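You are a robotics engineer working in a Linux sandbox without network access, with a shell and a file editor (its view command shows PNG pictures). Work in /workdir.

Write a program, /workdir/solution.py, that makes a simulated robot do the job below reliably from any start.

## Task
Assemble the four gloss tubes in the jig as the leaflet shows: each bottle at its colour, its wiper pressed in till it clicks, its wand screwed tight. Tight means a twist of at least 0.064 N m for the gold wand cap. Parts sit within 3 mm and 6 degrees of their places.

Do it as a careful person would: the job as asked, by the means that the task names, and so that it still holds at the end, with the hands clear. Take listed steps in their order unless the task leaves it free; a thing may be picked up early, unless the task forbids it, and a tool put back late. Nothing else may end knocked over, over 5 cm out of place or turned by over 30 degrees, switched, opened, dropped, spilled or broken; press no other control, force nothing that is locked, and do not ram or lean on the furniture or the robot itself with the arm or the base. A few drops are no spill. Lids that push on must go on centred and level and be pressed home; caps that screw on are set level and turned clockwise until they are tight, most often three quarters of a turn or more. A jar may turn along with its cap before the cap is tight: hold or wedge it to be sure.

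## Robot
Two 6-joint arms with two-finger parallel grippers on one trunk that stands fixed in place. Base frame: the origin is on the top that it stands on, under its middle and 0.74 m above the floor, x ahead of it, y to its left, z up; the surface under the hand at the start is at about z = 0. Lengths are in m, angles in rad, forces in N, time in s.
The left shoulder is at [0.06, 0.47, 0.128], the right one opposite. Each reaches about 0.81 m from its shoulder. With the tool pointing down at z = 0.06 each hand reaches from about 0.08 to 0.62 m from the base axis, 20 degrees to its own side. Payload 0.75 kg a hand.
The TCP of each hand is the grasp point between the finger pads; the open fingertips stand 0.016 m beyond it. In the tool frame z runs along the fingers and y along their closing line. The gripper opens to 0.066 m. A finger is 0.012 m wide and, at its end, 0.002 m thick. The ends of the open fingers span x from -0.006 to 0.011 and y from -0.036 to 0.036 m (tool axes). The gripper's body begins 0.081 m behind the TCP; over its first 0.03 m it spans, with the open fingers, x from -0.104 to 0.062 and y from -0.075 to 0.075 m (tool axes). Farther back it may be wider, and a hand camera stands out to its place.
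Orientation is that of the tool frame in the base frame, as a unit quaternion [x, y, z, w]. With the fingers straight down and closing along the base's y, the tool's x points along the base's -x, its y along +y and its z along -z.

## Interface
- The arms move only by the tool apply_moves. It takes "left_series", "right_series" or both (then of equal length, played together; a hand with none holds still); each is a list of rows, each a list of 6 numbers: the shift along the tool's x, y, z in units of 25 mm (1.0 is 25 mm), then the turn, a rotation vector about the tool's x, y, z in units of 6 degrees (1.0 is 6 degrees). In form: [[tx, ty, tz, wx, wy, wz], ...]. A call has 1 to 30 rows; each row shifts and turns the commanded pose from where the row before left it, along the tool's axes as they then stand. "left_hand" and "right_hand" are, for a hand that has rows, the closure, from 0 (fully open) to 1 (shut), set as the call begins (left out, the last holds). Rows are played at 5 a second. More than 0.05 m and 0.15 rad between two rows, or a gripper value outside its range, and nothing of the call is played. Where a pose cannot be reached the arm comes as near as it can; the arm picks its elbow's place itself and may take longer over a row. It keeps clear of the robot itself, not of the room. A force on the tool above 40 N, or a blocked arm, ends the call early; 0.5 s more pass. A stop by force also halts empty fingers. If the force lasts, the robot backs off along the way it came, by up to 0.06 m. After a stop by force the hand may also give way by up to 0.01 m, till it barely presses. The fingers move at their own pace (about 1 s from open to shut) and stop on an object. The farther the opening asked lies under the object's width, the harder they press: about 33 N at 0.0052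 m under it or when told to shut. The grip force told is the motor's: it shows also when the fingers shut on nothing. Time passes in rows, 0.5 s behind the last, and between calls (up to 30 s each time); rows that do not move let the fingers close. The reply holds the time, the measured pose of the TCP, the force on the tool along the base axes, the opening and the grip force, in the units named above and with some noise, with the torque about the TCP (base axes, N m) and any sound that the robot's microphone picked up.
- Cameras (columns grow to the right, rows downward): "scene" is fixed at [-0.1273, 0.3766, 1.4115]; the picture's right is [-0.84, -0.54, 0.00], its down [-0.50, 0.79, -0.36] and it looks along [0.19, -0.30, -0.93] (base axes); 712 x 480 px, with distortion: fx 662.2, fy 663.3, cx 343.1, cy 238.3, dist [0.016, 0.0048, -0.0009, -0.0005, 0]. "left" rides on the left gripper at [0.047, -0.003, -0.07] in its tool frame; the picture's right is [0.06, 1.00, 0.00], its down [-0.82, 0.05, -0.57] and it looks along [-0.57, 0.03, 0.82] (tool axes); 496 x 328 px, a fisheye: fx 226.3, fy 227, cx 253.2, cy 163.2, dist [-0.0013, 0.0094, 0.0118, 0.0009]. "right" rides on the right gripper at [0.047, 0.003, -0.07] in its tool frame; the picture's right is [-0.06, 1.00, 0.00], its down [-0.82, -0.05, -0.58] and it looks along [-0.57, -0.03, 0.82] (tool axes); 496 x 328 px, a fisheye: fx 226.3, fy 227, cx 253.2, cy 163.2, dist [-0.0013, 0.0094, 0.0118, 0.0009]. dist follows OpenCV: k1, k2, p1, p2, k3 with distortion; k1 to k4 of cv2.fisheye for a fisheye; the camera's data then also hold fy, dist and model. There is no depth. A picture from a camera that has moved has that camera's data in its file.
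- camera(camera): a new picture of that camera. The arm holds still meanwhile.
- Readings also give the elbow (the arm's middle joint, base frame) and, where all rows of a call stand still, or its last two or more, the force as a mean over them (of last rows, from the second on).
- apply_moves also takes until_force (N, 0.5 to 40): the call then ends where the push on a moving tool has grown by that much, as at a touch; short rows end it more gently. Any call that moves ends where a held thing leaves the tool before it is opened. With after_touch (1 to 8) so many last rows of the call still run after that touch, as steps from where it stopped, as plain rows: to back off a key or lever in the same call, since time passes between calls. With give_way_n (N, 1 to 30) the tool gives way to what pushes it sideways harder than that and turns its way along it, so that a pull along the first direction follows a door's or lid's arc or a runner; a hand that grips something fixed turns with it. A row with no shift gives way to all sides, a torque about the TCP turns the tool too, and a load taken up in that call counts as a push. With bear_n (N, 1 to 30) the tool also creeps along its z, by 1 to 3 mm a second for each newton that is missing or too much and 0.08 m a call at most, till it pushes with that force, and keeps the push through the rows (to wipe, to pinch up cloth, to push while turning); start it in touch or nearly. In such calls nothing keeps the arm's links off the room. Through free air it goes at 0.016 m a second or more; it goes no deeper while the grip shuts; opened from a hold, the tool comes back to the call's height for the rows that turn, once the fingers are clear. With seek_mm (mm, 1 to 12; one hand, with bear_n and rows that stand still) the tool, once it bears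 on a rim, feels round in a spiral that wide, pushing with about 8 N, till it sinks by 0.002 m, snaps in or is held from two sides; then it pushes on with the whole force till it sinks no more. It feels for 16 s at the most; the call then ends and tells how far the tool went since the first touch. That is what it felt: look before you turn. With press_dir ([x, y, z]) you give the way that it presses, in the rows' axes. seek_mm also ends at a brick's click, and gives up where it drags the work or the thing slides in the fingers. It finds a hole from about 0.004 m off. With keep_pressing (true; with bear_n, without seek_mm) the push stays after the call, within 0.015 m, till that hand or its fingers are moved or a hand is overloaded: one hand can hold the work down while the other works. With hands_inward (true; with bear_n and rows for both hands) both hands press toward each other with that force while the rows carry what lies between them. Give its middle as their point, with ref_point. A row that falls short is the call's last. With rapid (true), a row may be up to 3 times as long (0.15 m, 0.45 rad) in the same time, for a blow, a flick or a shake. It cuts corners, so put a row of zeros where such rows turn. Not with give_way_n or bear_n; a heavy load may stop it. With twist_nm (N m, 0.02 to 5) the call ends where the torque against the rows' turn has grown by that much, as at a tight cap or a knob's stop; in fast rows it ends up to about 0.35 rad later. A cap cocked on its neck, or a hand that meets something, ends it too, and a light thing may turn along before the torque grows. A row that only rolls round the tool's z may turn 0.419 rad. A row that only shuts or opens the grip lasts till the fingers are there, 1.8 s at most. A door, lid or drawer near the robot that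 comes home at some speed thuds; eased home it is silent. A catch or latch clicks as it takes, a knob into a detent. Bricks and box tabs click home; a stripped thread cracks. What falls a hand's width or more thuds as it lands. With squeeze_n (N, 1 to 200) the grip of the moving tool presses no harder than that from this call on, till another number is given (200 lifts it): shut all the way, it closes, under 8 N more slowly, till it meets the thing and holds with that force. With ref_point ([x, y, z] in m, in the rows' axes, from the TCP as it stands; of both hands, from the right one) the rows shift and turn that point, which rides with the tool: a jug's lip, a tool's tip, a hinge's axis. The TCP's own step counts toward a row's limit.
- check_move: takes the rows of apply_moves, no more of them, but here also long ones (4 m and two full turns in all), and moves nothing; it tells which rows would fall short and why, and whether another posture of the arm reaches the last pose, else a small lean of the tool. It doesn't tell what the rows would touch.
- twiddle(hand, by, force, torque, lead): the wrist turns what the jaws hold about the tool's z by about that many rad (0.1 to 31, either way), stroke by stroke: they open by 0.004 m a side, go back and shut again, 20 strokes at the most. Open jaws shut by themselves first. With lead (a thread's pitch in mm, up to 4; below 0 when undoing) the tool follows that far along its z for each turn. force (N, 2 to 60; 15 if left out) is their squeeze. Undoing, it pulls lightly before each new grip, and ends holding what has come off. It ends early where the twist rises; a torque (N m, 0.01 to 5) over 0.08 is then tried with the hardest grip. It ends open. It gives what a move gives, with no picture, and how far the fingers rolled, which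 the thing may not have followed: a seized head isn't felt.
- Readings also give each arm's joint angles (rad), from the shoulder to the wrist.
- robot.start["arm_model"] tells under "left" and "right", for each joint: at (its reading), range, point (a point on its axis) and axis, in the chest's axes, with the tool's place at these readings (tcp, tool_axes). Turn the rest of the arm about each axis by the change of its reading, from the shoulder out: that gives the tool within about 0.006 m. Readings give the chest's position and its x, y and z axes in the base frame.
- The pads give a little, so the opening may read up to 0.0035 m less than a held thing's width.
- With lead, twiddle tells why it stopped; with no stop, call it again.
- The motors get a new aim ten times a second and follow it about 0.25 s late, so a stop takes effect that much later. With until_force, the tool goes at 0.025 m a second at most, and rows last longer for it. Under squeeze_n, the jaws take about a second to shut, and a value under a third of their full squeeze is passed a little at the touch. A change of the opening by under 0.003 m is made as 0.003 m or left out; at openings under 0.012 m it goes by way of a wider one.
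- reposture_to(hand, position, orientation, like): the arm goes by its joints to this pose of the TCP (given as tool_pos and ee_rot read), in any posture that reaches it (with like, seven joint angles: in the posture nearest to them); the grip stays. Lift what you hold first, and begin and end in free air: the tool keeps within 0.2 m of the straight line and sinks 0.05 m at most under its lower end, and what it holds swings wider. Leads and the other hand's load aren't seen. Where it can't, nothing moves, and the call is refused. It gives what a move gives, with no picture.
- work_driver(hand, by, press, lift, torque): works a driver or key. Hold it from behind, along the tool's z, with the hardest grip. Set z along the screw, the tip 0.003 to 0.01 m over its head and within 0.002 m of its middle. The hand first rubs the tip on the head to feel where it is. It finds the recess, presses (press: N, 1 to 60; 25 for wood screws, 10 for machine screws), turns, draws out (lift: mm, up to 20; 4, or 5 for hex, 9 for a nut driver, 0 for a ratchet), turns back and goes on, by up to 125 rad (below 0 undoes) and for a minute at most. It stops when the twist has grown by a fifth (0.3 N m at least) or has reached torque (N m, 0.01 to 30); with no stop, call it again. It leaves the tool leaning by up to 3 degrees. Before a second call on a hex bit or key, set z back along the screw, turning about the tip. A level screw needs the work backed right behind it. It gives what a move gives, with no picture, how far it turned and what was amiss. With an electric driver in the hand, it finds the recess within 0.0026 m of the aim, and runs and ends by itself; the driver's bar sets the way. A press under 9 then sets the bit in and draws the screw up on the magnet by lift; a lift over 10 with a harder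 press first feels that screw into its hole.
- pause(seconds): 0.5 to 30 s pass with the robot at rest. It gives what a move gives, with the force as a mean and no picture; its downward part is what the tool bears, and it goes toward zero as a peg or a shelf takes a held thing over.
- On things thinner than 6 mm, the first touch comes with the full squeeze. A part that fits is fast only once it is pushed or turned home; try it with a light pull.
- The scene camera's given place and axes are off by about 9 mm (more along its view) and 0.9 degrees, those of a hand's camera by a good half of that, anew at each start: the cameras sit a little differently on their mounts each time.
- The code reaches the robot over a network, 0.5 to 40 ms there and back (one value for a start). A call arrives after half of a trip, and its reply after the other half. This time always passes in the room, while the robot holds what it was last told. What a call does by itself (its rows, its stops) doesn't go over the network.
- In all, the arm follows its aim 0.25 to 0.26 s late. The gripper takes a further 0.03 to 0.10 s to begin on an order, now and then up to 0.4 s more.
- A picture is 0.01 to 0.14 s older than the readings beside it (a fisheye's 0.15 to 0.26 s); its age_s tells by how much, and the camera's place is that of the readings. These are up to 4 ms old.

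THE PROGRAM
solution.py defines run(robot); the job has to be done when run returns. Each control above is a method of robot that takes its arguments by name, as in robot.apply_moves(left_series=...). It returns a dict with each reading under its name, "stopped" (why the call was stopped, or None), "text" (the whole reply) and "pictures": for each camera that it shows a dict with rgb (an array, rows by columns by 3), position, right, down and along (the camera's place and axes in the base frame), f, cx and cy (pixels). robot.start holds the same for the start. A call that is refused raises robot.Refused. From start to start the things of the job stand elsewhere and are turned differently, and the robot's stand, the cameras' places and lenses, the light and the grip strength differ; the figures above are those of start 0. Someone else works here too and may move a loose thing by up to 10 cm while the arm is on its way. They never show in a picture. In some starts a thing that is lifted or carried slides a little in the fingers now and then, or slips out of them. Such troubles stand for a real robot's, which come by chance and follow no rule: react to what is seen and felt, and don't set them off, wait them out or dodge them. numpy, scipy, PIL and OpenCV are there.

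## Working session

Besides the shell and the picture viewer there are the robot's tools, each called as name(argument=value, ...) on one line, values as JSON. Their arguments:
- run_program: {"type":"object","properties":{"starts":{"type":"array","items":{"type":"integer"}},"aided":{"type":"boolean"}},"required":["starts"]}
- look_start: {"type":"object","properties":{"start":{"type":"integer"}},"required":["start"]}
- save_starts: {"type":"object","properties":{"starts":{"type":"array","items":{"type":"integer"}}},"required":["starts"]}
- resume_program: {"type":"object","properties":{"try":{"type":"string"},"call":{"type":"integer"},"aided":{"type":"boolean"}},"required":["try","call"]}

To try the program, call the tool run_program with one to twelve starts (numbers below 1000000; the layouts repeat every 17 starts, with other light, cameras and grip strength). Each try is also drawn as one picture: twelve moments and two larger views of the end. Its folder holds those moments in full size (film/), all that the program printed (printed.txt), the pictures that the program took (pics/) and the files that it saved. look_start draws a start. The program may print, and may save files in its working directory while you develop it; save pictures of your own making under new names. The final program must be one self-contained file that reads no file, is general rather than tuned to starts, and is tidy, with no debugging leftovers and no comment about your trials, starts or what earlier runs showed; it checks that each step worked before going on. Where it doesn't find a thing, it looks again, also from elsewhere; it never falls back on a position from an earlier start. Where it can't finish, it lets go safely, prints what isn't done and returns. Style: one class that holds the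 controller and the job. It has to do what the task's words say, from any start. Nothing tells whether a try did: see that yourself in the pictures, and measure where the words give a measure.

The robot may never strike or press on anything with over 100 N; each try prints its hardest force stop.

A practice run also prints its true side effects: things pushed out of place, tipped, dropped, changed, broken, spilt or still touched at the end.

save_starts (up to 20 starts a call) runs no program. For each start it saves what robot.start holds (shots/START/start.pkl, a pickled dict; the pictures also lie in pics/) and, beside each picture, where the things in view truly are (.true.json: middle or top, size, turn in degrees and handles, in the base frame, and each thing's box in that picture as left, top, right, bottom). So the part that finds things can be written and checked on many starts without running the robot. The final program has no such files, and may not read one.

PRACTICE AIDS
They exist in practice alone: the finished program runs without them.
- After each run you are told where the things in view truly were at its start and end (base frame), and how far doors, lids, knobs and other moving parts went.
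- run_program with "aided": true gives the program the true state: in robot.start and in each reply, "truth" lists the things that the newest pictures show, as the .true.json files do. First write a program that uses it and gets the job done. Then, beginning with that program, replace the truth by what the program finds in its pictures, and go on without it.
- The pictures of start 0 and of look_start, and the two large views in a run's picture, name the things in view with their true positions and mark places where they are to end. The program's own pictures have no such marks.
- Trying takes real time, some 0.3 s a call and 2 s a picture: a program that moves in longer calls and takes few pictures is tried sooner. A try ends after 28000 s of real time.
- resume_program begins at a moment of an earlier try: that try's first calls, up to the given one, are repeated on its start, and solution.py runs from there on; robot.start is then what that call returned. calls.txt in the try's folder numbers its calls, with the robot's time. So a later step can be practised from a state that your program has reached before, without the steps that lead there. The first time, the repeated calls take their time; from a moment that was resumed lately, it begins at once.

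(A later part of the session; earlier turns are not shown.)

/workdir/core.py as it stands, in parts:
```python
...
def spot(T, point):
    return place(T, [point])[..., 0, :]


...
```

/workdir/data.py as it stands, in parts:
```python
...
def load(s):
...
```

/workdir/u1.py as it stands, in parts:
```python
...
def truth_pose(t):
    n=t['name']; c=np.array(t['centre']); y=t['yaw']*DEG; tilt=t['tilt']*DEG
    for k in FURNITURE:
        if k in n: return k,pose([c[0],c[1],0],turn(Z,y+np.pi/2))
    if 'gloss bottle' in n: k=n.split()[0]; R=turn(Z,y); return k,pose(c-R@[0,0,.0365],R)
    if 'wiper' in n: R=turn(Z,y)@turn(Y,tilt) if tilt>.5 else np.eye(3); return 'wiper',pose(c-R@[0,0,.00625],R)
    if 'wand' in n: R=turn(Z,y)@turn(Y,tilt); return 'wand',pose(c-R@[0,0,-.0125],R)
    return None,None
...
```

```bash
cd /workdir; cat src/60_seeing.py
```

```text
    # ------------------------------------------------------------ seeing

    def look(self, hand):
        """Takes a picture with a hand's camera, once the hand has come to rest."""
        self.rest()
        view = Record(hand=hand, joints=self.joints(hand), opening=self.opening(hand),
                      lens=self.robot.camera(camera=hand)["pictures"][hand])
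        self.develop(view)
        return view

    def develop(self, view):
        arm = self.arms[view.hand]
        view.tool = forward(view.hand, view.joints + arm.offset)
        vars(view).update(picture_of(view.lens, arm.balance), pose=view.tool @ arm.mount)
        view.clear = clear_pixels(view, arm.mount, view.opening)

    def tour(self, hand, stations):
        """Takes pictures from those viewpoints that the hand can get to."""
        self.park(OTHER[hand])
        views = []
        for station in stations:
            goal = self.viewpoint(hand, *station)
            if goal is not None:
                with contextlib.suppress(Setback):
                    self.travel(hand, goal, None if self.arms[hand].held else FULL_OPENING)
                    views.append(self.look(hand))
        return views

    def survey(self, hand, scatter=0.0):
        """Pictures of a hand's half of the mat."""
        targets = SURVEY * [1, SIDE[hand]] + self.random.uniform(-scatter, scatter, SURVEY.shape)
        return self.tour(hand, [(np.r_[target, 0], 0.29) for target in targets])

    def calibrate(self, scatter):
        """Surveys the mat, and finds from the fingers and the jig where the hands and their cameras truly are."""
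        views, mounts = [], {}
        for hand, arm in self.arms.items():
            own = self.survey(hand, scatter)
            if len(own) < 4:
                raise Setback("the %s hand can't get to its viewpoints" % hand)
            mounts[hand] = fit_mount(hand, own)
            arm.mount, arm.balance = mounts[hand].pose, MAT_COLOUR / mat_colour([view.lens for view in own])
            for view in own:
                self.develop(view)
            views += own
        sightings = list(filter(None, (sight_jig(view, [0.27, 0], (0.22, 0.25)) for view in views)))
        if not sightings:
            raise Setback("the jig is not in sight")
        jig = levelled(max(sightings, key=lambda seen: seen.worth).pose)
        for hand in reversed(SIDE):
            side = SIDE[hand]
            own = self.tour(hand, [(spot(jig, [0, 0.03 * side, 0.034]), reach, slant * DEG, side * bearing * DEG, side * heading * DEG)
                                   for reach, slant, bearing, heading in JIG_VIEWS])
            sightings += filter(None, (sight_jig(view, jig[:3, 3], (0.14, 0.14)) for view in own))
            views += own
        arms, jig, agreeing = adjust(sightings, mounts)
        if min(agreeing.values()) < 4 or sum(agreeing.values()) < 0.7 * len(sightings):
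            raise Setback("the pictures of the jig don't agree")
        for hand, arm in self.arms.items():
            arm.offset, arm.mount = arms[hand]
        for view in views:
            self.develop(view)
        self.views, self.jig.pose, self.jig.seen = views, jig, True

    def search(self, views, thing, area):
        """Places where something like a thing shows within an area, the most convincing first."""
        large, places = thing.kind in FURNITURE, []
        furniture = [other for other in self.things if other.seen and other.kind in FURNITURE]
        others = [(other.pieces, other.pose) for other in furniture]
        levels = [(0, area)]
        for other in [] if large else furniture:
            half = np.abs(other.pose[:2, :2]) @ other.pieces[0].half[:2] + 10 * MM
            corners = np.clip(other.pose[:2, 3] + [-half, half], *area)
            levels += [(level * MM, corners) for level in LEVELS.get(other.kind, ()) if np.ptp(corners, axis=0).min() > 0]
        cell = (6 if large else 2 if thing.kind == "wiper" else 2.5) * MM
        spread = np.array([10, 10, 1, 0.5, 0.5, 5] if large else [4, 4, 2, 5, 5, 10]) * MM_DEG
        for (level, corners), stances in itertools.product(levels, resting(thing.kind)):
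            stances = raised(stances, level)
            if min(spot(stances[0], piece.middle)[2] for piece in thing.pieces) < 0:
                continue
            count = 4 if level or thing.kind in COLOURS else 10
            for score, T in sweep(views, TEMPLATES[thing.kind], stances, corners.mean(0), np.ptp(corners, axis=0) / 2, cell, count):
                centre, best = middle(thing.kind, T), best_views(views, thing.pieces, T, others)
                if best and all(distance(centre, *other) > 2 * MM for other in others):
                    found = best_fit(best, thing.pieces, look_alikes(thing.kind, T), spread, thing.pieces[0].middle,
                                     reaches=(10, 7, 5, 3, 2) if large else (4, 3, 2), others=others, sway=1)
                    places.append(Record(pose=supported(thing.kind, found.pose, T), worth=found.share ** 2 * np.sqrt(score), share=found.share, score=score))
        return sorted(places, key=lambda found: -found.worth)

    def missing(self, kind):
        return [thing for thing in self.things if thing.kind == kind and not thing.seen]

    def take_stock(self, views, area=AREA):
        """Searches an area for all things whose places aren't known. Gives the spots that would bear a closer look."""
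        doubtful = []
        for kind in filter(self.missing, SHAPES):
            least, spots = {"wiper": 0.17, "wand": 0.14}.get(kind, 0.055) * 0.85 ** self.tries, []
            for found in self.search(views, self.missing(kind)[0], area):
                centre = middle(kind, found.pose)
                if (not self.missing(kind) or found.worth < 0.03
                        or any(distance(centre, other.pieces, other.pose) < 3 * MM for other in self.things if other.seen)):
                    continue
                if found.worth > least:
                    thing = min(self.missing(kind), key=lambda thing: 1 if thing.pose is None else norm(thing.pose[:3, 3] - centre))
                    thing.pose, thing.seen = found.pose, True
                elif kind not in FURNITURE and all(norm(centre - other) > 0.08 for other in spots):
                    spots.append(centre)
            doubtful += [(kind, centre) for centre in spots[:3]]
        return doubtful

    def look_everywhere(self):
        self.views = [view for hand in SIDE for view in self.survey(hand, 0.03)]
        self.hints += self.take_stock(self.views)

    def follow_hints(self):
        """Takes a closer look at the spots where something has gone missing or was seen in doubt."""
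        while self.hints:
            kind, centre = self.hints.pop(0)
            if self.missing(kind):
                hand = min(SIDE, key=lambda hand: norm(centre - SHOULDER[hand]) + 0.3 * bool(self.arms[hand].held))
                bearings = (np.array([0, 120, 240]) + self.random.uniform(0, 120)) * DEG
                views = self.tour(hand, [(centre * [1, 1, 0] + 0.03 * turn(Z, way)[:, 0], 0.22, 14 * DEG, way) for way in bearings])
                self.views = self.views[-33:] + views
                self.take_stock(views, centre[:2] + np.array([[-0.15], [0.15]]))

    def lose(self, thing):
        thing.seen = False
        thing.doubts += 1
        self.hints.append((thing.kind, middle(thing.kind, thing.pose)))
        raise Setback("the %s is not where it was" % NAMES[thing.kind])

    def in_view(self, view, *left_out):
        """What may hide a thing in a view."""
        held = self.arms[view.hand].held
        return self.known(*left_out) + ([(held.pieces, view.tool @ held.grip)] if held else [])

    def see_again(self, view, thing, shifts=(-5 * MM, 0, 5 * MM)):
        """Measures a thing's place anew in a close view. Tells whether it is there."""
        lying = abs(thing.pose[2, 2]) < 0.7
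        spread = np.array([4, 4, 1.2, 2.5, 2.5, 6] if lying else [4, 4, 0.7, 0.5, 0.5, 6]) * MM_DEG
        starts = [shift @ T for T in look_alikes(thing.kind, thing.pose) for shift in pose(grid(shifts, shifts, [0]))]
        found = best_fit([view], thing.pieces, starts, spread, thing.pieces[0].middle,
                         reaches=(8, 5, 3, 2, 2), others=self.in_view(view, thing))
        there = found.share > 0.42 * 0.8 ** thing.doubts
        if there:
            thing.pose = found.pose
        return there

    def see_surroundings(self, view, thing):
        """Measures anew the things around a part that is to be taken, so that the fingers can keep clear of them."""
        centre = middle(thing.kind, thing.pose)
        for other in self.things:
            if other.seen and other is not thing and distance(centre, other.pieces, other.pose) < 50 * MM:
                if other.kind in FURNITURE:
                    found = fit([view], other.pieces, other.pose, np.array([4, 4, 0.3, 0.1, 0.1, 1]) * MM_DEG,
                                pose(centre), (8, 5, 3, 2), self.in_view(view, other))
                    other.pose = found.pose if found.share > 0.4 else other.pose
                else:
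                    self.see_again(view, other, (0,))

    def see_in_hand(self, view):
        """Measures how a part sits between the fingers, where it may have slid or swung."""
        held = self.arms[view.hand].held
        self.feel_held(view.hand)
        frame, spread = view.tool @ pose(held.hold.point), np.array([2, 0.7, 2, 1, 4, 1.5]) * MM_DEG
        best = None
        for x, z, swing in sorted(grid((0, -5, 5), (0, -5, 5), (0, -12, 12, -28, 28)), key=lambda start: norm(start / [5, 5, 12])):
            T = nudged(view.tool @ held.grip, frame, np.array([x, 0, z, 0, swing, 0]) * MM_DEG)
            found = fit([view], held.pieces, T, spread, frame, (8, 5, 3, 2, 2))
            if best is None or found.share > best.share + 0.06:
                best = found
            if best.share > 0.6:
                break
        if best.share > 0.3:
            held.grip = inv(view.tool) @ best.pose

    def see_tube(self, view, colour):
        """Measures the jig and one of its tubes in a close view. Gives the pose of that tube's foot."""
        starts = pose(grid((0, -7 * MM, 7 * MM), (0, -7 * MM, 7 * MM), [0])) @ levelled(self.jig.pose)
        found = best_fit([view], self.jig.pieces, starts, np.array([6, 6, 1.5, 0.5, 0.5, 2]) * MM_DEG, POCKETS[colour] + 24 * MM * UP,
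                         reaches=(10, 7, 5, 3, 2, 2), others=self.in_view(view, self.jig))
        if found.share < 0.42 * 0.8 ** self.tries:
            self.lose(self.jig)
        self.jig.pose = found.pose
        foot, pieces = self.foot(colour), assembled(parts_of(colour, self.stages[colour]))
        if pieces:
            found = fit([view], pieces, foot, np.array([0.5, 0.5, 0.2, 0.4, 0.4, 1]) * MM_DEG, None, (3, 2, 2), self.in_view(view))
            foot = found.pose
        return foot

    def seated(self, view, colour, foot, stage):
        """Whether the part that a tube gets at a stage shows in its place."""
        kind, height = parts_of(colour, stage)[-1]
        T, others = raised(foot, height), self.in_view(view)
        if kind == "wiper":  # its white flange covers the coloured rim of the neck
            ring = place(T, 6.9 * MM * turn(Z, np.arange(24) * 15 * DEG)[:, :, 0] + WIPER_TOP * UP)
            return np.median(sample(view.cues[CUES.index(colour)], project(view, ring))) < 0.3
        return fit([view], SHAPES[kind], T, np.array([1, 1, 1.5, 1.5, 1.5, 2]) * MM_DEG, None, (5, 3, 2), others).share > 0.3

    def feel_held(self, hand):
        """Makes sure that the fingers still hold their part."""
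        arm = self.arms[hand]
        if self.opening(hand) < 0.4 * arm.held.hold.width:
            part, arm.held = arm.held, None
            part.pose = self.tool(hand) @ part.grip
            self.things.append(part)
            self.lose(part)
```

```bash
cd /workdir; cat src/70_job.py
```

```text
    # ------------------------------------------------------------ handling

    def foot(self, colour):
        return self.jig.pose @ pose(POCKETS[colour])

    def set_stage(self, colour, stage):
        self.stages[colour] = stage
        self.jig.pieces = SHAPES["jig"] + [piece for colour, stage in self.stages.items()
                                           for piece in moved(assembled(parts_of(colour, stage)), POCKETS[colour])]

    def go_over(self, hand, T, rise, point=PAD, **options):
        """Brings the tool exactly over T; straight, unless it has far to turn."""
        T = raised(T, rise)
        if np.abs(self.posture(hand, T) - self.joints(hand)).max() > 0.5:
            self.travel(hand, self.posture(hand, raised(T, max(self.tool(hand)[2, 3] - T[2, 3], 0))))
        if not self.glide(hand, T):
            raise Setback("the %s arm was stopped" % hand)
        self.settle(hand, T, point, **options)

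    def rise(self, hand, height):
        """Lifts the tool straight up, as far as the arm reaches."""
        postures = self.posture(hand, raised(self.tool(hand), np.linspace(0, height, int(height / (20 * MM)) + 2)))
        limit = min(joint_room(postures[0]), 0) - 0.08
        return self.follow(hand, [postures[0], *itertools.takewhile(lambda q: joint_room(q) > limit, postures[1:])][1:] or postures[:1],
                           learn=False)

    def take(self, part, grasp):
        """Picks a part up, looking at it twice on the way down."""
        hand, way = grasp.hand, HANDLING[part.kind]
        self.park(OTHER[hand])
        self.travel(hand, grasp.top, grasp.hold.opening)
        view = self.look(hand)
        if not self.see_again(view, part):
            self.lose(part)
        self.see_surroundings(view, part)
        takes = self.choices(hand, part.kind, part.pose, LIFT, ignore=part, stay=2)
        grasp = self.best_grasp(hand, part.kind, takes, grasp.leaves)
        if np.isinf(grasp.cost):
            raise Setback("there is no room to take the %s" % NAMES[part.kind])
        if abs(grasp.hold.opening - self.opening(hand)) > 3 * MM:
            self.fingers(hand, grasp.hold.opening)
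        relative = inv(part.pose) @ grasp.tool
        self.go_over(hand, grasp.tool, way.clear + 3 * MM, slack=(1.5 * MM, 2 * MM))
        if not self.see_again(self.look(hand), part, (-2.5 * MM, 0, 2.5 * MM)):
            self.lose(part)
        tool = part.pose @ relative
        self.go_over(hand, tool, way.clear)
        if not self.glide(hand, tool, learn=False) or self.miss(hand, tool)[2] < -5 * MM:
            raise Setback("the fingers met something beside the %s" % NAMES[part.kind])
        self.settle(hand, tool, slack=(MM, 1.2 * MM), tries=2)
        self.fingers(hand, 0, squeeze_n=way.squeeze)
        if not -5.5 * MM < self.opening(hand) - grasp.hold.width < 1.5 * MM:
            self.fingers(hand, grasp.hold.opening)
            self.lose(part)
        self.things = [thing for thing in self.things if thing is not part]
        self.arms[hand].held, part.hold, part.grip = part, grasp.hold, inv(grasp.hold.tool)
        self.rise(hand, LIFT[-1])
        self.feel_held(hand)

    def best_release(self, hand, places, rises, stay=0.1):
        """The best tool pose for leaving the held part in one of some poses, or None."""
        held = self.arms[hand].held
        tools = np.concatenate([T @ yaws(HANDLING[held.kind].step) @ inv(held.grip) for T in places])
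        ways = self.approaches(hand, tools, rises, held.hold.opening, stay=stay)
        return tools[np.argmin(ways.cost)] if np.isfinite(ways.cost.min()) else None

    def let_go(self, hand, rise):
        arm = self.arms[hand]
        self.feel_held(hand)
        self.fingers(hand, arm.held.hold.opening)
        part, arm.held = arm.held, None
        self.rise(hand, rise)
        return part

    def put_down(self, hand, places=None):
        """Sets the held part on the bare mat."""
        held = self.arms[hand].held
        places = places or self.resting_places(held.kind, self.tool(hand)[:3, 3] * [1, 1, 0])
        tool = self.best_release(hand, places, LIFT) if places else None
        if tool is None:
            raise Setback("there is no place to set the %s down" % NAMES[held.kind])
        self.park(OTHER[hand])
        self.travel(hand, self.posture(hand, raised(tool, LIFT[-1])))
        T = tool @ held.grip
        self.see_in_hand(self.look(hand))
        tool = T @ inv(held.grip)
        self.go_over(hand, tool, 10 * MM)
        self.glide(hand, raised(tool, -1.5 * MM), step=4 * MM, learn=False)
        self.let_go(hand, LIFT[-1])
        held.pose = T
        self.things.append(held)

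    def fetch(self, kind, seat, rises):
        """Gets a part of a kind into a hand so that it can go to its seat, by way of the mat if it must."""
        if not any(thing.kind == kind and thing.seen for thing in self.things):
            self.look_everywhere()
            self.follow_hints()
        parts = [thing for thing in self.things if thing.kind == kind and thing.seen]
        if not parts:
            raise Setback("no %s is in sight" % NAMES[kind])
        leaves = {hand: self.choices(hand, kind, seat, rises) for hand in SIDE}
        takes = [(part, hand, self.choices(hand, kind, part.pose, LIFT, ignore=part)) for part in parts for hand in SIDE]
        part, grasp = min(((part, self.best_grasp(hand, kind, take, leaves[hand])) for part, hand, take in takes),
                          key=lambda pair: pair[1].cost + pair[0].doubts)
        cost, relay = grasp.cost, None
        for T in self.resting_places(kind, (middle(kind, part.pose) + seat[:3, 3]) * [0.5, 0.5, 0]) if cost > 7 else []:
            halfway = {hand: self.choices(hand, kind, T, LIFT) for hand in SIDE}
            onward = min(self.best_grasp(hand, kind, halfway[hand], leaves[hand]).cost for hand in SIDE)
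            for other, hand, take in takes if onward < 5 else []:
                first = self.best_grasp(hand, kind, take, halfway[hand])
                if first.cost + onward < cost + (0 if relay is not None else 3):
                    cost, part, grasp, relay = first.cost + onward, other, first, T
            if relay is not None and cost < 8:
                break
        if np.isinf(cost):
            for part in parts:
                part.seen = False
            raise Setback("no %s can be taken where it lies" % NAMES[kind])
        self.take(part, grasp)
        if relay is not None:
            self.put_down(grasp.hand, [relay])

    def insert(self, colour):
        """Takes a tube to its next stage by putting in its bottle, its wiper or its wand."""
        stage = self.stages[colour] + 1
        kind, height = parts_of(colour, stage)[-1]
        way = HANDLING[kind]
        rises = np.linspace(way.end + 6 * MM, way.entry + 45 * MM, 5)
        for hand, arm in self.arms.items():
            if arm.held and (arm.held.kind != kind or self.best_release(hand, [raised(self.foot(colour), height)], rises) is None):
                self.put_down(hand)
        holding = [hand for hand, arm in self.arms.items() if arm.held]
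        if not holding:
            self.fetch(kind, raised(self.foot(colour), height), rises)
            return
        hand, held = holding[0], self.arms[holding[0]].held
        self.park(OTHER[hand])
        self.travel(hand, self.posture(hand, raised(self.best_release(hand, [raised(self.foot(colour), height)], rises), rises[-1])))
        for gap in (12 * MM, 5 * MM, 5 * MM, 5 * MM):
            view = self.look(hand)
            self.see_in_hand(view)
            seat = self.see_tube(view, colour) @ pose(height * UP)
            tool = self.best_release(hand, [seat], rises, stay=3)
            if tool is None:
                raise Setback("the %s has slid in the fingers" % NAMES[kind])
            tip = spot(held.grip, way.foot * UP)
            error = norm(self.miss(hand, tool, tip)[:2])
            self.go_over(hand, tool, way.entry + gap, tip)
            if gap < 10 * MM and error < 2 * MM:
                break
        for rise, slack in ((way.trial, 0.55 * (way.entry - way.trial) + 2 * MM), (way.end, max(0.3 * way.entry, 7 * MM))):
            moving = self.glide(hand, raised(tool, rise), step=6 * MM, learn=False)
            self.feel_held(hand)
            if not moving or self.miss(hand, raised(tool, rise), tip)[2] < -slack:
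                raise Setback("the %s doesn't go in" % NAMES[kind])
        part = self.let_go(hand, way.clear + 20 * MM)
        view = self.look(hand)
        self.set_stage(colour, stage)
        if not self.seated(view, colour, self.see_tube(view, colour), stage):
            self.set_stage(colour, stage - 1)
            part.pose = seat
            self.things.append(part)
            self.lose(part)

    def come_down_on(self, colour, height, point, opening):
        """Brings the better placed hand straight over a tube. Gives it, and its pose with a point of it at that height."""
        def options(foot):
            return foot @ pose(height * UP) @ yaws(15) @ pose(R=TOOL_DOWN) @ pose(-point)

        rises = np.array([4, 10, 40]) * MM
        hand, ways = min(((hand, self.approaches(hand, options(self.foot(colour)), rises, opening)) for hand in SIDE),
                         key=lambda pair: pair[1].cost.min())
        if np.isinf(ways.cost.min()):
            raise Setback("no hand gets straight over the %s tube" % colour)
        i = np.argmin(ways.cost + self.random.uniform(0, self.tries, len(ways.cost)))
        self.park(OTHER[hand])
        self.travel(hand, ways.tops[i], 40 * MM)
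        view = self.look(hand)
        foot, stage = self.see_tube(view, colour), self.stages[colour]
        if not self.seated(view, colour, foot, stage):
            kind = parts_of(colour, stage)[-1][0]
            self.set_stage(colour, stage - 1)
            self.things.append(Record(kind=kind, pieces=SHAPES[kind], pose=foot, seen=False, doubts=0))
            self.lose(self.things[-1])
        self.go_over(hand, options(foot)[i], 20 * MM, point)
        return hand, options(self.see_tube(self.look(hand), colour))[i]

    def press(self, colour):
        """Pushes a wiper's flange down with both fingertips until it clicks."""
        hand, tool = self.come_down_on(colour, parts_of(colour, WIPER_IN)[-1][1] + WIPER_TOP, PAD, 10 * MM)
        self.fingers(hand, 9.5 * MM)
        self.go_over(hand, tool, 5 * MM)
        clicks = self.clicks
        for depth in np.array([0, 6, 11, 15, 19, 23, 27, 31]) * MM:
            if not self.glide(hand, raised(tool, -depth), step=1, learn=False) or self.clicks > clicks:
                break
        self.rise(hand, 40 * MM)
        if self.clicks == clicks:
            raise Setback("the %s tube's wiper didn't click" % colour)
        self.set_stage(colour, WIPER_HOME)

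    def twist(self, hand):
        """The torque that resists a clockwise turn of the hand."""
        return self.reading[hand + "_moment"][2]

    def screw(self, colour):
        """Turns a wand's cap clockwise, stroke by stroke, until the twist shows that it is tight."""
        opening = 37 * MM
        hand, tool = self.come_down_on(colour, parts_of(colour, WAND_IN)[-1][1] + CAP_TOP - MM, np.zeros(3), opening)
        side = -SIDE[hand]  # the sign with which the last joint turns clockwise
        rolls = np.arange(-2.8, 2.81, 0.1) - side * self.posture(hand, tool)[5]
        free = self.clearance(hand, self.posture(hand, tool @ pose(R=turn(Z, rolls))), opening) > MM
        first, last = rolls[~free & (rolls < 0)].max(initial=rolls[0] - 0.1) + 0.1, rolls[~free & (rolls > 0)].min(initial=rolls[-1] + 0.1) - 0.1
        self.go_over(hand, tool, 0, np.zeros(3))
        start, turned, tight = side * self.joints(hand)[5], 0.0, False

        def angle():
            return side * self.joints(hand)[5] - start

        while not tight and turned < 8 * np.pi and last - first > 0.8:
            self.roll(hand, first - angle())
            self.roll(hand, 0.1)
            self.settle(hand, tool @ pose(min(turned / (2 * np.pi), 2) * PITCH * UP, turn(Z, angle())), np.zeros(3), (MM, 1.5 * MM), 2)
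            self.rest()
            friction, begin, wary = self.twist(hand), angle(), -np.inf
            self.fingers(hand, 0, squeeze_n=20)
            if not 17 * MM < self.opening(hand) < 24 * MM:
                break
            while not tight and angle() < last - 0.1:
                step = 0.1 if angle() < wary else min(last - angle(), 2.8)
                stopped = not self.roll(hand, step, step * PITCH / (2 * np.pi), twist_nm=0.06)
                if self.twist(hand) - friction > LEAST_TWIST:
                    self.rest()
                    tight = self.twist(hand) - friction > LEAST_TWIST
                if stopped or self.twist(hand) - friction > 0.6 * LEAST_TWIST:
                    wary = angle() + 0.8
            turned += angle() - begin
            self.fingers(hand, opening)
        self.fingers(hand, opening)
        self.rise(hand, 45 * MM)
        if not tight:
            raise Setback("the %s tube's cap didn't come tight" % colour)
        self.set_stage(colour, TIGHT)
        view = self.look(hand)
        if not self.seated(view, colour, self.see_tube(view, colour), TIGHT):
            self.set_stage(colour, WAND_IN)
            raise Setback("the %s tube's cap isn't down" % colour)

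    # ------------------------------------------------------------ the whole job

    def prepare(self):
        """Calibrates, and finds the furniture and the parts."""
        for hand in sorted(SIDE, key=lambda hand: -abs(self.tool(hand)[1, 3])):
            self.park(hand)
        self.calibrate(0.03 * bool(self.tries))
        self.hints = self.take_stock(self.views)
        if not all(thing.seen for thing in self.things if thing.kind in FURNITURE):
            self.look_everywhere()
        self.unseen = []

    def advance(self, colour):
        """Works on a tube until it is at its next stage."""
        stage = self.stages[colour]
        self.follow_hints()
        if not self.jig.seen:
            self.look_everywhere()
        if not self.jig.seen:
            raise Setback("the jig is not in sight")
        if stage in (WIPER_IN, WAND_IN):
            self.empty_hands()
            (self.press if stage == WIPER_IN else self.screw)(colour)
        for _ in range(5):
            if self.stages[colour] == stage:
                self.insert(colour)

    def empty_hands(self):
        for hand, arm in self.arms.items():
            if arm.held:
                self.put_down(hand)

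    def recover(self):
        """After a setback: notes what has slipped from the fingers, and lifts the hands away from the work."""
        for hand, arm in self.arms.items():
            if arm.held:
                with contextlib.suppress(Setback):
                    self.feel_held(hand)
            lowest = min(spot(self.tool(hand), PAD)[2], spot(self.tool(hand) @ arm.held.grip, HANDLING[arm.held.kind].foot * UP)[2] if arm.held else 1)
            if lowest < 0.12:
                self.rise(hand, 0.125 - lowest)

    def attempt(self, step, *arguments):
        """Runs a step, and tells whether it went without a setback."""
        try:
            step(*arguments)
            return True
        except (Setback, self.robot.Refused) as setback:
            print("Setback:", setback)
        with contextlib.suppress(Setback, self.robot.Refused):
            self.recover()
        return False

    def run(self):
        for self.tries in range(3):
            if self.attempt(self.prepare):
                break
        failures = collections.Counter()
        while not self.unseen:
            pending = [(stage, failures[colour, stage] // 3, order, colour) for order, (colour, stage) in enumerate(self.stages.items())
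                       if stage < TIGHT and failures[colour, stage] < 7]
            if not pending:
                break
            stage, *_, colour = min(pending)
            self.tries = failures[colour, stage]
            self.attempt(self.advance, colour)
            failures[colour, stage] += self.stages[colour] <= stage
        self.attempt(self.empty_hands)
        for hand in SIDE:
            self.attempt(self.park, hand)
        for colour, stage in self.stages.items():
            print("The %s tube is %s." % (colour, "finished" if stage == TIGHT else "not finished: " + TO_DO[stage]))


def run(robot):
    GlossTubeJob(robot).run()
```

```bash
cd /workdir; for f in dev.py fake.py u1.py u2.py u5.py u6.py u8.py vz.py data.py util.py; do echo "#### $f"; cat $f; done
```

```text
#### dev.py


# ---- development harness (not part of the final program)
import pickle, time, traceback
class Recorder:
    def __init__(s,robot):
        s._r=robot; s.start=robot.start; s.Refused=robot.Refused; s.log=[('start',{},robot.start,None)]; s.truth=robot.start.get('truth'); s.job=None
    def __getattr__(s,name):
        def call(**kw):
            r=getattr(s._r,name)(**kw)
            if 'truth' in r and r['truth']: s.truth=r['truth']
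            s.log.append((name,kw,r,None))
            if name!='camera':
                extra=[l for l in r['text'].split('\n') if not l.startswith(('t:','left_','right_','chest','stops so')) and 'allow a turn' not in l]
                if r.get('stopped') or extra: s.note('#',len(s.log)-1,r['stopped'],extra)
            return r
        return call
    def note(s,*a):
        with open('dev.txt','a') as f: print(*a,file=f)
def run(robot):
    np.set_printoptions(precision=1,suppress=True,linewidth=200)
    rec=Recorder(robot); job=GlossTubeJob(rec); rec.job=job
    try: main(job,rec)
    finally: pickle.dump(rec.log,open('log.pkl','wb'))
#### fake.py
import pickle, numpy as np, core
from core import *
class Fake:
    "kinematic stand-in: the tool goes where it is told"
    class Refused(Exception): pass
    def __init__(s,n):
        s.start=pickle.load(open(f'/workdir/shots/{n}/start.pkl','rb')); s.r=dict(s.start); s.t=0; s.rows=0; s.calls=0
        s.T={h:pose(s.r[h+'_tool_pos'],Rotation.from_quat(s.r[h+'_ee_rot']).as_matrix()) for h in SIDE}; s.trace=[]
    def apply_moves(s,**kw):
        for h in SIDE:
            if h+'_series' in kw:
                for r in np.array(kw[h+'_series']):
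                    s.T[h]=s.T[h]@pose(r[:3]*.025,rot(r[3:]*6*DEG)); s.t+=.2; s.trace.append((h,inverse(h,s.T[h])))
                s.r[h+'_tool_pos']=s.T[h][:3,3].copy(); s.r[h+'_ee_rot']=Rotation.from_matrix(s.T[h][:3,:3]).as_quat()
            if h+'_hand' in kw: s.r[h+'_grip_width']=.066*(1-kw[h+'_hand'])
        s.t+=.5; s.calls+=1; s.r.update(t=s.t,text='',stopped=None); return dict(s.r)
#### u1.py
from core import *
import data, fake, time, sys
np.set_printoptions(precision=0,suppress=True,linewidth=200)
def truth_pose(t):
    n=t['name']; c=np.array(t['centre']); y=t['yaw']*DEG; tilt=t['tilt']*DEG
    for k in FURNITURE:
        if k in n: return k,pose([c[0],c[1],0],turn(Z,y+np.pi/2))
    if 'gloss bottle' in n: k=n.split()[0]; R=turn(Z,y); return k,pose(c-R@[0,0,.0365],R)
    if 'wiper' in n: R=turn(Z,y)@turn(Y,tilt) if tilt>.5 else np.eye(3); return 'wiper',pose(c-R@[0,0,.00625],R)
    if 'wand' in n: R=turn(Z,y)@turn(Y,tilt); return 'wand',pose(c-R@[0,0,-.0125],R)
    return None,None
if __name__=='__main__':
  for s in map(int,sys.argv[1:]):
    import vz, t12, pickle
    views,T=vz.calibrated(s); job=GlossTubeJob(fake.Fake(s-17)); job.views=views
    for h in SIDE: job.arms[h].aim=job.robot.T[h]=forward(h,PARKED[h]); job.reading=job.robot.apply_moves(**{h+'_series':[[0]*6]})
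    t0=time.time(); job.jig.pose=vz.tpose(T,'jig'); job.jig.seen=True; job.take_stock(views); job.unseen=[]
    print(s,'stock %.0fs'%(time.time()-t0),'missing',[t.kind for t in job.things if not t.seen],flush=True)
    pickle.dump([(t.kind,t.pose) for t in job.things],open(f'viz/map{s}.pkl','wb'))
#### u2.py
from u1 import *
import vz,pickle,util
np.set_printoptions(precision=1)
def setup(s,load=True):
    views,T=vz.calibrated(s); job=GlossTubeJob(fake.Fake(s-17)); job.views=views
    for h in SIDE: job.arms[h].aim=job.robot.T[h]=forward(h,PARKED[h]); job.reading=job.robot.apply_moves(**{h+'_series':[[0]*6]})
    for t,(k,P) in zip(job.things,pickle.load(open(f'viz/map{s}.pkl','rb'))): t.pose=P; t.seen=P is not None
    job.unseen=[]
    return job,views,T
if __name__=='__main__':
  for s,k in((17,'wiper'),(18,'leaflet'),(25,'leaflet'),(19,'leaflet')):
    job,views,T=setup(s); th=[t for t in job.things if t.kind==k][-1]; th.seen=False
    print(s,[(round(f.worth,2),f.pose[:3,3]*1e3) for f in job.search(views,th,AREA)[:6]],[t['centre'] for t in T if k in t['name']])
    if s==17:
        P=[truth_pose(t)[1] for t in T if k in t['name'] and t['tilt']>45][0]
        V=best_views(views,th.pieces,P,[]); util.sheet([vz.crop(v,k,P,25,6) for v in V],'viz/a.png',cols=5)
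#### u5.py
from u2 import *
np.set_printoptions(precision=0)
def desc(h,T): return '%s l%.0f s%.0f'%(h[0],np.degrees(np.arccos(-T[2,2])),np.degrees(np.arcsin(abs(T[2,1]))))
for s in map(int,sys.argv[1:]):
    job,views,T=setup(s); o=[]; t0=time.time()
    def take(part,g):
        job.things=[t for t in job.things if t is not part]; job.arms[g.hand].held=part; part.hold=g.hold; part.grip=inv(g.hold.tool)
        job.park(OTHER[g.hand]); job.travel(g.hand,g.top,g.hold.opening)
        o.append('%s a%.0f h%.0f o%.0f c%.1f'%(desc(g.hand,g.tool),np.degrees(np.arccos(-g.hold.tool[2,2])),spot(g.hold.tool,g.hold.point)[2]*1e3,g.hold.opening*1e3,g.cost) if g.cost>float(os.environ.get('C',3.5)) else '%s%.1f'%(g.hand[0],g.cost))
    def put(h,places):
        held=job.arms[h].held; held.pose=places[0]; job.things.append(held); job.arms[h].held=None; o.append('RELAY%s'%(places[0][:2,3]*1e3))
    job.take=take; job.put_down=put; import os
    for stage in range(5):
        o.append('|')
        for c in COLOURS:
          try:
            if stage in(2,4):
                pt=PAD if stage==2 else np.zeros(3); tools=job.foot(c)@pose([0,0,.0755 if stage==2 else .099])@yaws(15)@pose(R=TOOL_DOWN)@pose(-pt)
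                cs={h:job.approaches(h,tools,np.array([4,10,40])*MM,.01 if stage==2 else .037).cost.min() for h in SIDE}; h=min(cs,key=cs.get)
                if stage==4:
                    q=job.posture(h,tools[0]); Q=np.tile(q,(57,1)); Q[:,5]=np.arange(-2.8,2.81,.1); fr=job.clearance(h,Q,.037)>MM
                    if not fr.all(): o.append('free%d'%fr.sum())
                if cs[h]>1.5: o.append('%s%.1f'%(h[0],cs[h]))
            else:
                kind,height=parts_of(c,stage+1)[-1]; way=HANDLING[kind]; rises=np.linspace(way.end+6*MM,way.entry+45*MM,5); seat=raised(job.foot(c),height)
                for _ in range(3):
                    if not any(a.held for a in job.arms.values()): job.fetch(kind,seat,rises)
                h=[h for h in SIDE if job.arms[h].held][0]; tool=job.best_release(h,[seat],rises); job.travel(h,job.posture(h,raised(tool,rises[-1]))); job.arms[h].held=None
          except Setback as e: o.append('!!'+str(e)); [setattr(a,'held',None) for a in job.arms.values()]
          job.set_stage(c,stage+1)
    print(s,*o,'%.0fs'%(time.time()-t0),flush=True)
#### u6.py
from u2 import *
import core
np.set_printoptions(precision=2)
src=open('u5.py').read()
orig=GlossTubeJob.route
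def parts(job,h,q,opening):
    arm=job.arms[h]; balls=np.pad(finger_points(opening),((0,0),(0,1)))
    if arm.held: balls=np.vstack([balls_around(arm.held.pieces,arm.held.grip),balls])
    c,r=arm_balls(h,q,balls); r[len(balls):]+=.005; out={'floor':(c[:,2]-r).min()-.045,'self':self_clearance(h,q)+.02}
    for t in job.things:
        if t.seen: d=distance(c,t.pieces,t.pose)-r; out[t.kind+str(np.argmin(d)-len(balls))]=d.min()
    for i,p in enumerate(FIXTURES): d=distance(c,[p],np.eye(4))-r; out['fix%d_%d'%(i,np.argmin(d)-len(balls))]=d.min()
    return {k:round(v*1e3) for k,v in out.items() if v<.03}
def route(job,h,goal,opening):
    try: return orig(job,h,goal,opening)
    except Setback:
        np.set_printoptions(precision=2); print(o)
        b=job.joints(h); print(h,b,forward(h,b)[:3,3],goal,forward(h,goal)[:3,3],job.clearance(h,np.array([b,goal]),opening,floor=.045,underway=True))
        for t in (0,.1,.3,.5,.7,.9,1): print('  ',t,parts(job,h,b+(goal-b)*t,opening),job.clearance(h,(b+(goal-b)*t)[None],opening,floor=.045,underway=True))
        sys.exit()
GlossTubeJob.route=route
exec(src)
#### u8.py
from u2 import *
np.set_printoptions(precision=1)
from PIL import Image,ImageDraw
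def topview(job,z=1.0,labels={}):
    im=Image.new('RGB',(int(620*z),int(900*z)),'white'); d=ImageDraw.Draw(im); f=lambda p:((p[0]+.05)*1e3*z,(.45-p[1])*1e3*z)
    for i,t in enumerate(job.things):
        if t.seen:
            for p in t.pieces:
                c=p.middle+p.half*grid((-1,1),(-1,1),(-1,1)); P=place(t.pose,c)[:,:2].astype('f4'); H=cv2.convexHull(P)[:,0]; d.polygon([f(q) for q in H],outline={'wand':'orange','wiper':'blue'}.get(t.kind,'black'))
            if i in labels: d.text(f(t.pose[:3,3]+[.012,.01,0]),labels[i],fill='red')
    return im
if __name__=='__main__':
  ims=[]
  for s in map(int,sys.argv[1:]):
    job,views,T=setup(s); lab={}
    job.things=[t for t in job.things if t.kind in(*FURNITURE,'wand')]
    for c in COLOURS: job.set_stage(c,WIPER_HOME)
    for i,t in enumerate(job.things):
        if t.kind=='wand':
            C=np.array([[a.cost.min() for a in job.choices(h,'wand',t.pose,LIFT,ignore=t)] for h in SIDE]).min(0); lab[i]='%.1f/%.1f'%(C[:-4].min(),C[-4:].min())
            if C.min()>5: print(s,t.pose[:3,3]*1e3,t.pose[:3,2],t.pose[2,:3],C)
    way=HANDLING['wand']; rises=np.linspace(way.end+6*MM,way.entry+45*MM,5)
    print(s,{h:np.array([[a.cost.min() for a in job.choices(h,'wand',raised(job.foot(c),.069),rises)][2] for c in COLOURS]) for h in SIDE})
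    ims.append(topview(job,.6,lab))
  util.sheet(ims,'viz/a.png',cols=5)
#### vz.py
import numpy as np, cv2, importlib, data, util
from core import *
np.set_printoptions(precision=2,suppress=True,linewidth=200)
def draw(view,things,z=2,box=None):
    im=cv2.resize(np.clip(view.lens['rgb']*(0.6+0.4*view.clear[...,None]),0,255).astype('u1'),None,fx=z,fy=z,interpolation=cv2.INTER_CUBIC)
    for pieces,T in things:
        for u in outline(view,pieces,T)[1]: cv2.circle(im,tuple(np.round(((u+.5)*z-.5)*8).astype(int).tolist()),6,(255,255,0),-1,cv2.LINE_AA,3)
    return im
def rq(h,r): return inverse(h,pose(r[h+'_tool_pos'],Rotation.from_quat(r[h+'_ee_rot']).as_matrix()))
def pq(h,p): return inverse(h,pose(p['position'],Rotation.from_matrix(np.array([p['right'],p['down'],p['along']]).T).as_matrix())@inv(CAMERA_MOUNT[h]))
import pickle
def calibrated(s,truthjig=True):
    from t6 import root
    C=pickle.load(open(f'viz/cal{s}.pkl','rb')); st,V,T=data.load(s); Jt=[t for t in T if 'jig' in t['name']][0]; J=pose([*Jt['centre'][:2],0]); views=[]
    A,_=pickle.load(open(f'viz/bun{s}.pkl','rb'))
    for h in SIDE:
        M,ff,b,L=C[h]; O=[(q,P,f,root(inv(inv(f.known+np.eye(6))+np.diag(np.array([.3*MM]*3+[.06*DEG]*3)**2)))) for q,P,f in L if f and f.share>.7 and f.shown>100]
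        def res(x):
            r=[]
            for q,P,f,W in O:
                T=P@inv(forward(h,q+x[:6])@M@pose(x[6:9],rot(x[9:12])))@J; r.append(W@np.r_[T[:3,3]-f.pose[:3,3],rotvec(T[:3,:3]@f.pose[:3,:3].T)])
            return np.concatenate(r+[x[:6]/np.array([.02,.02,.02,.06,.03,.06]),root(ff.known+np.diag(np.array([5*MM]*3+[.35*DEG]*3)**-2))@x[6:12]])
        if truthjig: x=least_squares(res,np.zeros(12),x_scale=.01,loss='soft_l1').x; off,M=x[:6],M@pose(x[6:9],rot(x[9:12]))
        else: off,M=A[h]
        for (hh,p,r,t) in [v for v in V if v[0]==h]:
            v=Record(**picture_of(p,b)); v.pose=forward(h,rq(h,r)+off)@M; v.clear=clear_pixels(v,M,.066); v.hand=h; views.append(v)
    return views,T
def tpose(T,key):
    t=[t for t in T if key in t['name']][0]; return pose([*t['centre'][:2],0],turn(Z,(t['yaw']+90)*DEG))
CAL3={'left':([-.0042,-.0059,.0071,.027,-.0139,-.0619],[4.2,1.2,-3.5]),'right':([.0203,.0043,-.0076,-.0492,0,-.0723],[5.6,-2.2,-5.7])}
def old_views(run):
    P=util.pics(run,('left','right')); out=[]
    bal={h:MAT_COLOUR/mat_colour([p for p in P if p['name']==h]) for h in {p['name'] for p in P}}
    for p in P:
        h=p['name']; v=Record(**picture_of(p,bal[h])); M=pose(np.array(CAL3[h][1])*MM)@CAMERA_MOUNT[h]; v.tool=forward(h,rq(h,p['read'])+CAL3[h][0]); v.pose=v.tool@M; v.clear=clear_pixels(v,M,p['read'][h+'_grip_width']); v.truth=p['truth']; out.append(v)
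    return out
def crop(v,k,T,r=45,z=4,pieces=None):
    u=np.round(project(v,middle(k,T))).astype(int).clip(0,[495,327]); im=np.pad(draw(v,[(pieces or SHAPES[k],T)],z),((r*z,)*2,(r*z,)*2,(0,0))); return im[u[1]*z:(u[1]+2*r)*z,u[0]*z:(u[0]+2*r)*z]
#### data.py
import pickle,glob,numpy as np
def rundir(s): return sorted(glob.glob(f'/workdir/runs/*_start{s}'))[0]
def load(s):
    log=pickle.load(open(rundir(s)+'/log.pkl','rb')); last=log[0][2]; out=[]; T={}
    for n,kw,r,_ in log:
        for t in r.get('truth') or []:
            k=(t['name'],)+tuple(np.round(np.array(t['centre'][:2])/.004)); 
            if not any(k[0]==j[0] and abs(k[1]-j[1])<2 and abs(k[2]-j[2])<2 for j in T): T[k]=t
        if n=='camera':
            h=kw['camera']
            if h!='scene': out.append((h,r['pictures'][h],last,r.get('truth')))
        elif 'left_tool_pos' in r: last=r
    return log[0][2],out,list(T.values())
#### util.py
import pickle,numpy as np
from PIL import Image,ImageDraw
def pics(run,cam=None):
    log=pickle.load(open(f'/workdir/runs/{run}/log.pkl','rb')); out=[]; last=log[0][2]
    for e in log[1:]:
        n,kw,r=e[:3]
        if n=='camera':
            if cam is None or kw['camera'] in cam: p=r['pictures'][kw['camera']]; p['name']=kw['camera']; p['read']=last; p['truth']=r.get('truth'); out.append(p)
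        elif 'left_tool_pos' in r: last=r
    return out
def sheet(ims,path,cols=4,z=1,box=None):
    ims=[Image.fromarray(i) if isinstance(i,np.ndarray) else i for i in ims]
    if box: ims=[i.crop(box) for i in ims]
    w,h=int(ims[0].size[0]*z),int(ims[0].size[1]*z); W=Image.new('RGB',(w*cols,h*((len(ims)+cols-1)//cols)))
    for k,i in enumerate(ims):
        i=i.resize((w,h),Image.BICUBIC); ImageDraw.Draw(i).text((3,3),str(k),fill='yellow'); W.paste(i,((k%cols)*w,(k//cols)*h))
    W.save(path)
```

```bash
cd /workdir; cat > v1.py <<'E'
from u2 import *
np.set_printoptions(precision=1)
for s in range(17,34):
    st,V,T=data.load(s); M=pickle.load(open(f'viz/map{s}.pkl','rb'))
    R=[t for t in T if 'rack' in t['name']][0]; RP=truth_pose(R)[1]
    o=[]
    for t in T:
        if 'wand cap' in t['name']:
            c=np.array(t['centre']); P=min((P for k,P in M if k=='wand' and P is not None),key=lambda P:norm(spot(P,[0,0,-.0125])-c))
            o.append('z%.1f t%.0f | fit cap z%.1f t%.0f tip%.0f'%(c[2]*1e3,t['tilt'],spot(P,[0,0,.0155])[2]*1e3,np.degrees(np.arccos(P[2,2])),spot(P,[0,0,-.056])[2]*1e3))
    print(s,' ;  '.join(o))
E
OMP_NUM_THREADS=1 timeout 550 python3 v1.py
```

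```text
17 z11.0 t90 | fit cap z10.5 t90 tip11 ;  z11.0 t90 | fit cap z12.1 t91 tip14 ;  z11.0 t90 | fit cap z10.7 t91 tip12 ;  z11.0 t90 | fit cap z10.8 t92 tip13
18 z11.0 t90 | fit cap z11.0 t90 tip11 ;  z11.0 t90 | fit cap z12.1 t90 tip12 ;  z11.0 t90 | fit cap z13.1 t92 tip15 ;  z10.0 t88 | fit cap z12.9 t89 tip12
19 z11.0 t90 | fit cap z11.2 t89 tip10 ;  z10.0 t88 | fit cap z10.7 t90 tip11 ;  z10.0 t88 | fit cap z12.8 t88 tip10 ;  z10.0 t88 | fit cap z12.3 t90 tip12
20 z12.0 t91 | fit cap z11.5 t89 tip11 ;  z12.0 t91 | fit cap z10.7 t92 tip13 ;  z11.0 t90 | fit cap z10.1 t92 tip12 ;  z56.0 t1 | fit cap z83.5 t2 tip12
21 z11.0 t90 | fit cap z11.2 t90 tip11 ;  z10.0 t89 | fit cap z11.2 t90 tip11 ;  z11.0 t90 | fit cap z11.4 t92 tip13 ;  z11.0 t90 | fit cap z10.8 t92 tip13
22 z11.0 t90 | fit cap z11.4 t91 tip13 ;  z11.0 t90 | fit cap z9.9 t92 tip12 ;  z11.0 t90 | fit cap z11.6 t92 tip13 ;  z11.0 t90 | fit cap z11.6 t90 tip12
23 z10.0 t88 | fit cap z12.5 t90 tip12 ;  z10.0 t88 | fit cap z10.0 t88 tip8 ;  z11.0 t90 | fit cap z11.2 t89 tip11 ;  z19.0 t90 | fit cap z18.8 t88 tip16
24 z11.0 t90 | fit cap z10.9 t92 tip14 ;  z11.0 t90 | fit cap z12.7 t91 tip14 ;  z11.0 t90 | fit cap z9.6 t95 tip15 ;  z11.0 t90 | fit cap z11.2 t89 tip10
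25 z11.0 t90 | fit cap z9.5 t91 tip11 ;  z11.0 t90 | fit cap z9.6 t93 tip14 ;  z10.0 t88 | fit cap z9.3 t89 tip8 ;  z10.0 t88 | fit cap z10.8 t89 tip10
26 z19.0 t90 | fit cap z18.4 t92 tip20 ;  z11.0 t90 | fit cap z11.2 t89 tip10 ;  z11.0 t90 | fit cap z11.3 t90 tip12 ;  z11.0 t90 | fit cap z10.1 t91 tip12
27 z11.0 t90 | fit cap z10.5 t93 tip14 ;  z10.0 t88 | fit cap z11.0 t90 tip11 ;  z11.0 t90 | fit cap z10.1 t93 tip13 ;  z10.0 t88 | fit cap z10.0 t89 tip9
28 z10.0 t88 | fit cap z12.2 t87 tip8 ;  z11.0 t90 | fit cap z11.5 t91 tip13 ;  z10.0 t88 | fit cap z10.9 t90 tip11 ;  z10.0 t88 | fit cap z13.1 t90 tip13
29 z11.0 t90 | fit cap z9.8 t91 tip11 ;  z11.0 t90 | fit cap z10.3 t94 tip15 ;  z10.0 t88 | fit cap z11.0 t90 tip10 ;  z10.0 t88 | fit cap z10.8 t90 tip11
30 z10.0 t88 | fit cap z9.1 t90 tip9 ;  z10.0 t88 | fit cap z10.5 t88 tip8 ;  z11.0 t90 | fit cap z8.0 t95 tip15 ;  z11.0 t90 | fit cap z10.5 t91 tip12
31 z10.0 t88 | fit cap z11.7 t88 tip9 ;  z11.0 t90 | fit cap z9.8 t90 tip9 ;  z10.0 t88 | fit cap z9.9 t90 tip9 ;  z18.0 t88 | fit cap z18.2 t88 tip16
32 z10.0 t88 | fit cap z9.5 t89 tip8 ;  z18.0 t88 | fit cap z17.8 t90 tip18 ;  z11.0 t90 | fit cap z11.0 t91 tip13 ;  z11.0 t90 | fit cap z9.8 t92 tip12
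33 z15.0 t95 | fit cap z11.5 t94 tip16 ;  z10.0 t88 | fit cap z9.2 t91 tip10 ;  z10.0 t88 | fit cap z10.0 t90 tip10 ;  z19.0 t90 | fit cap z18.3 t91 tip19
```

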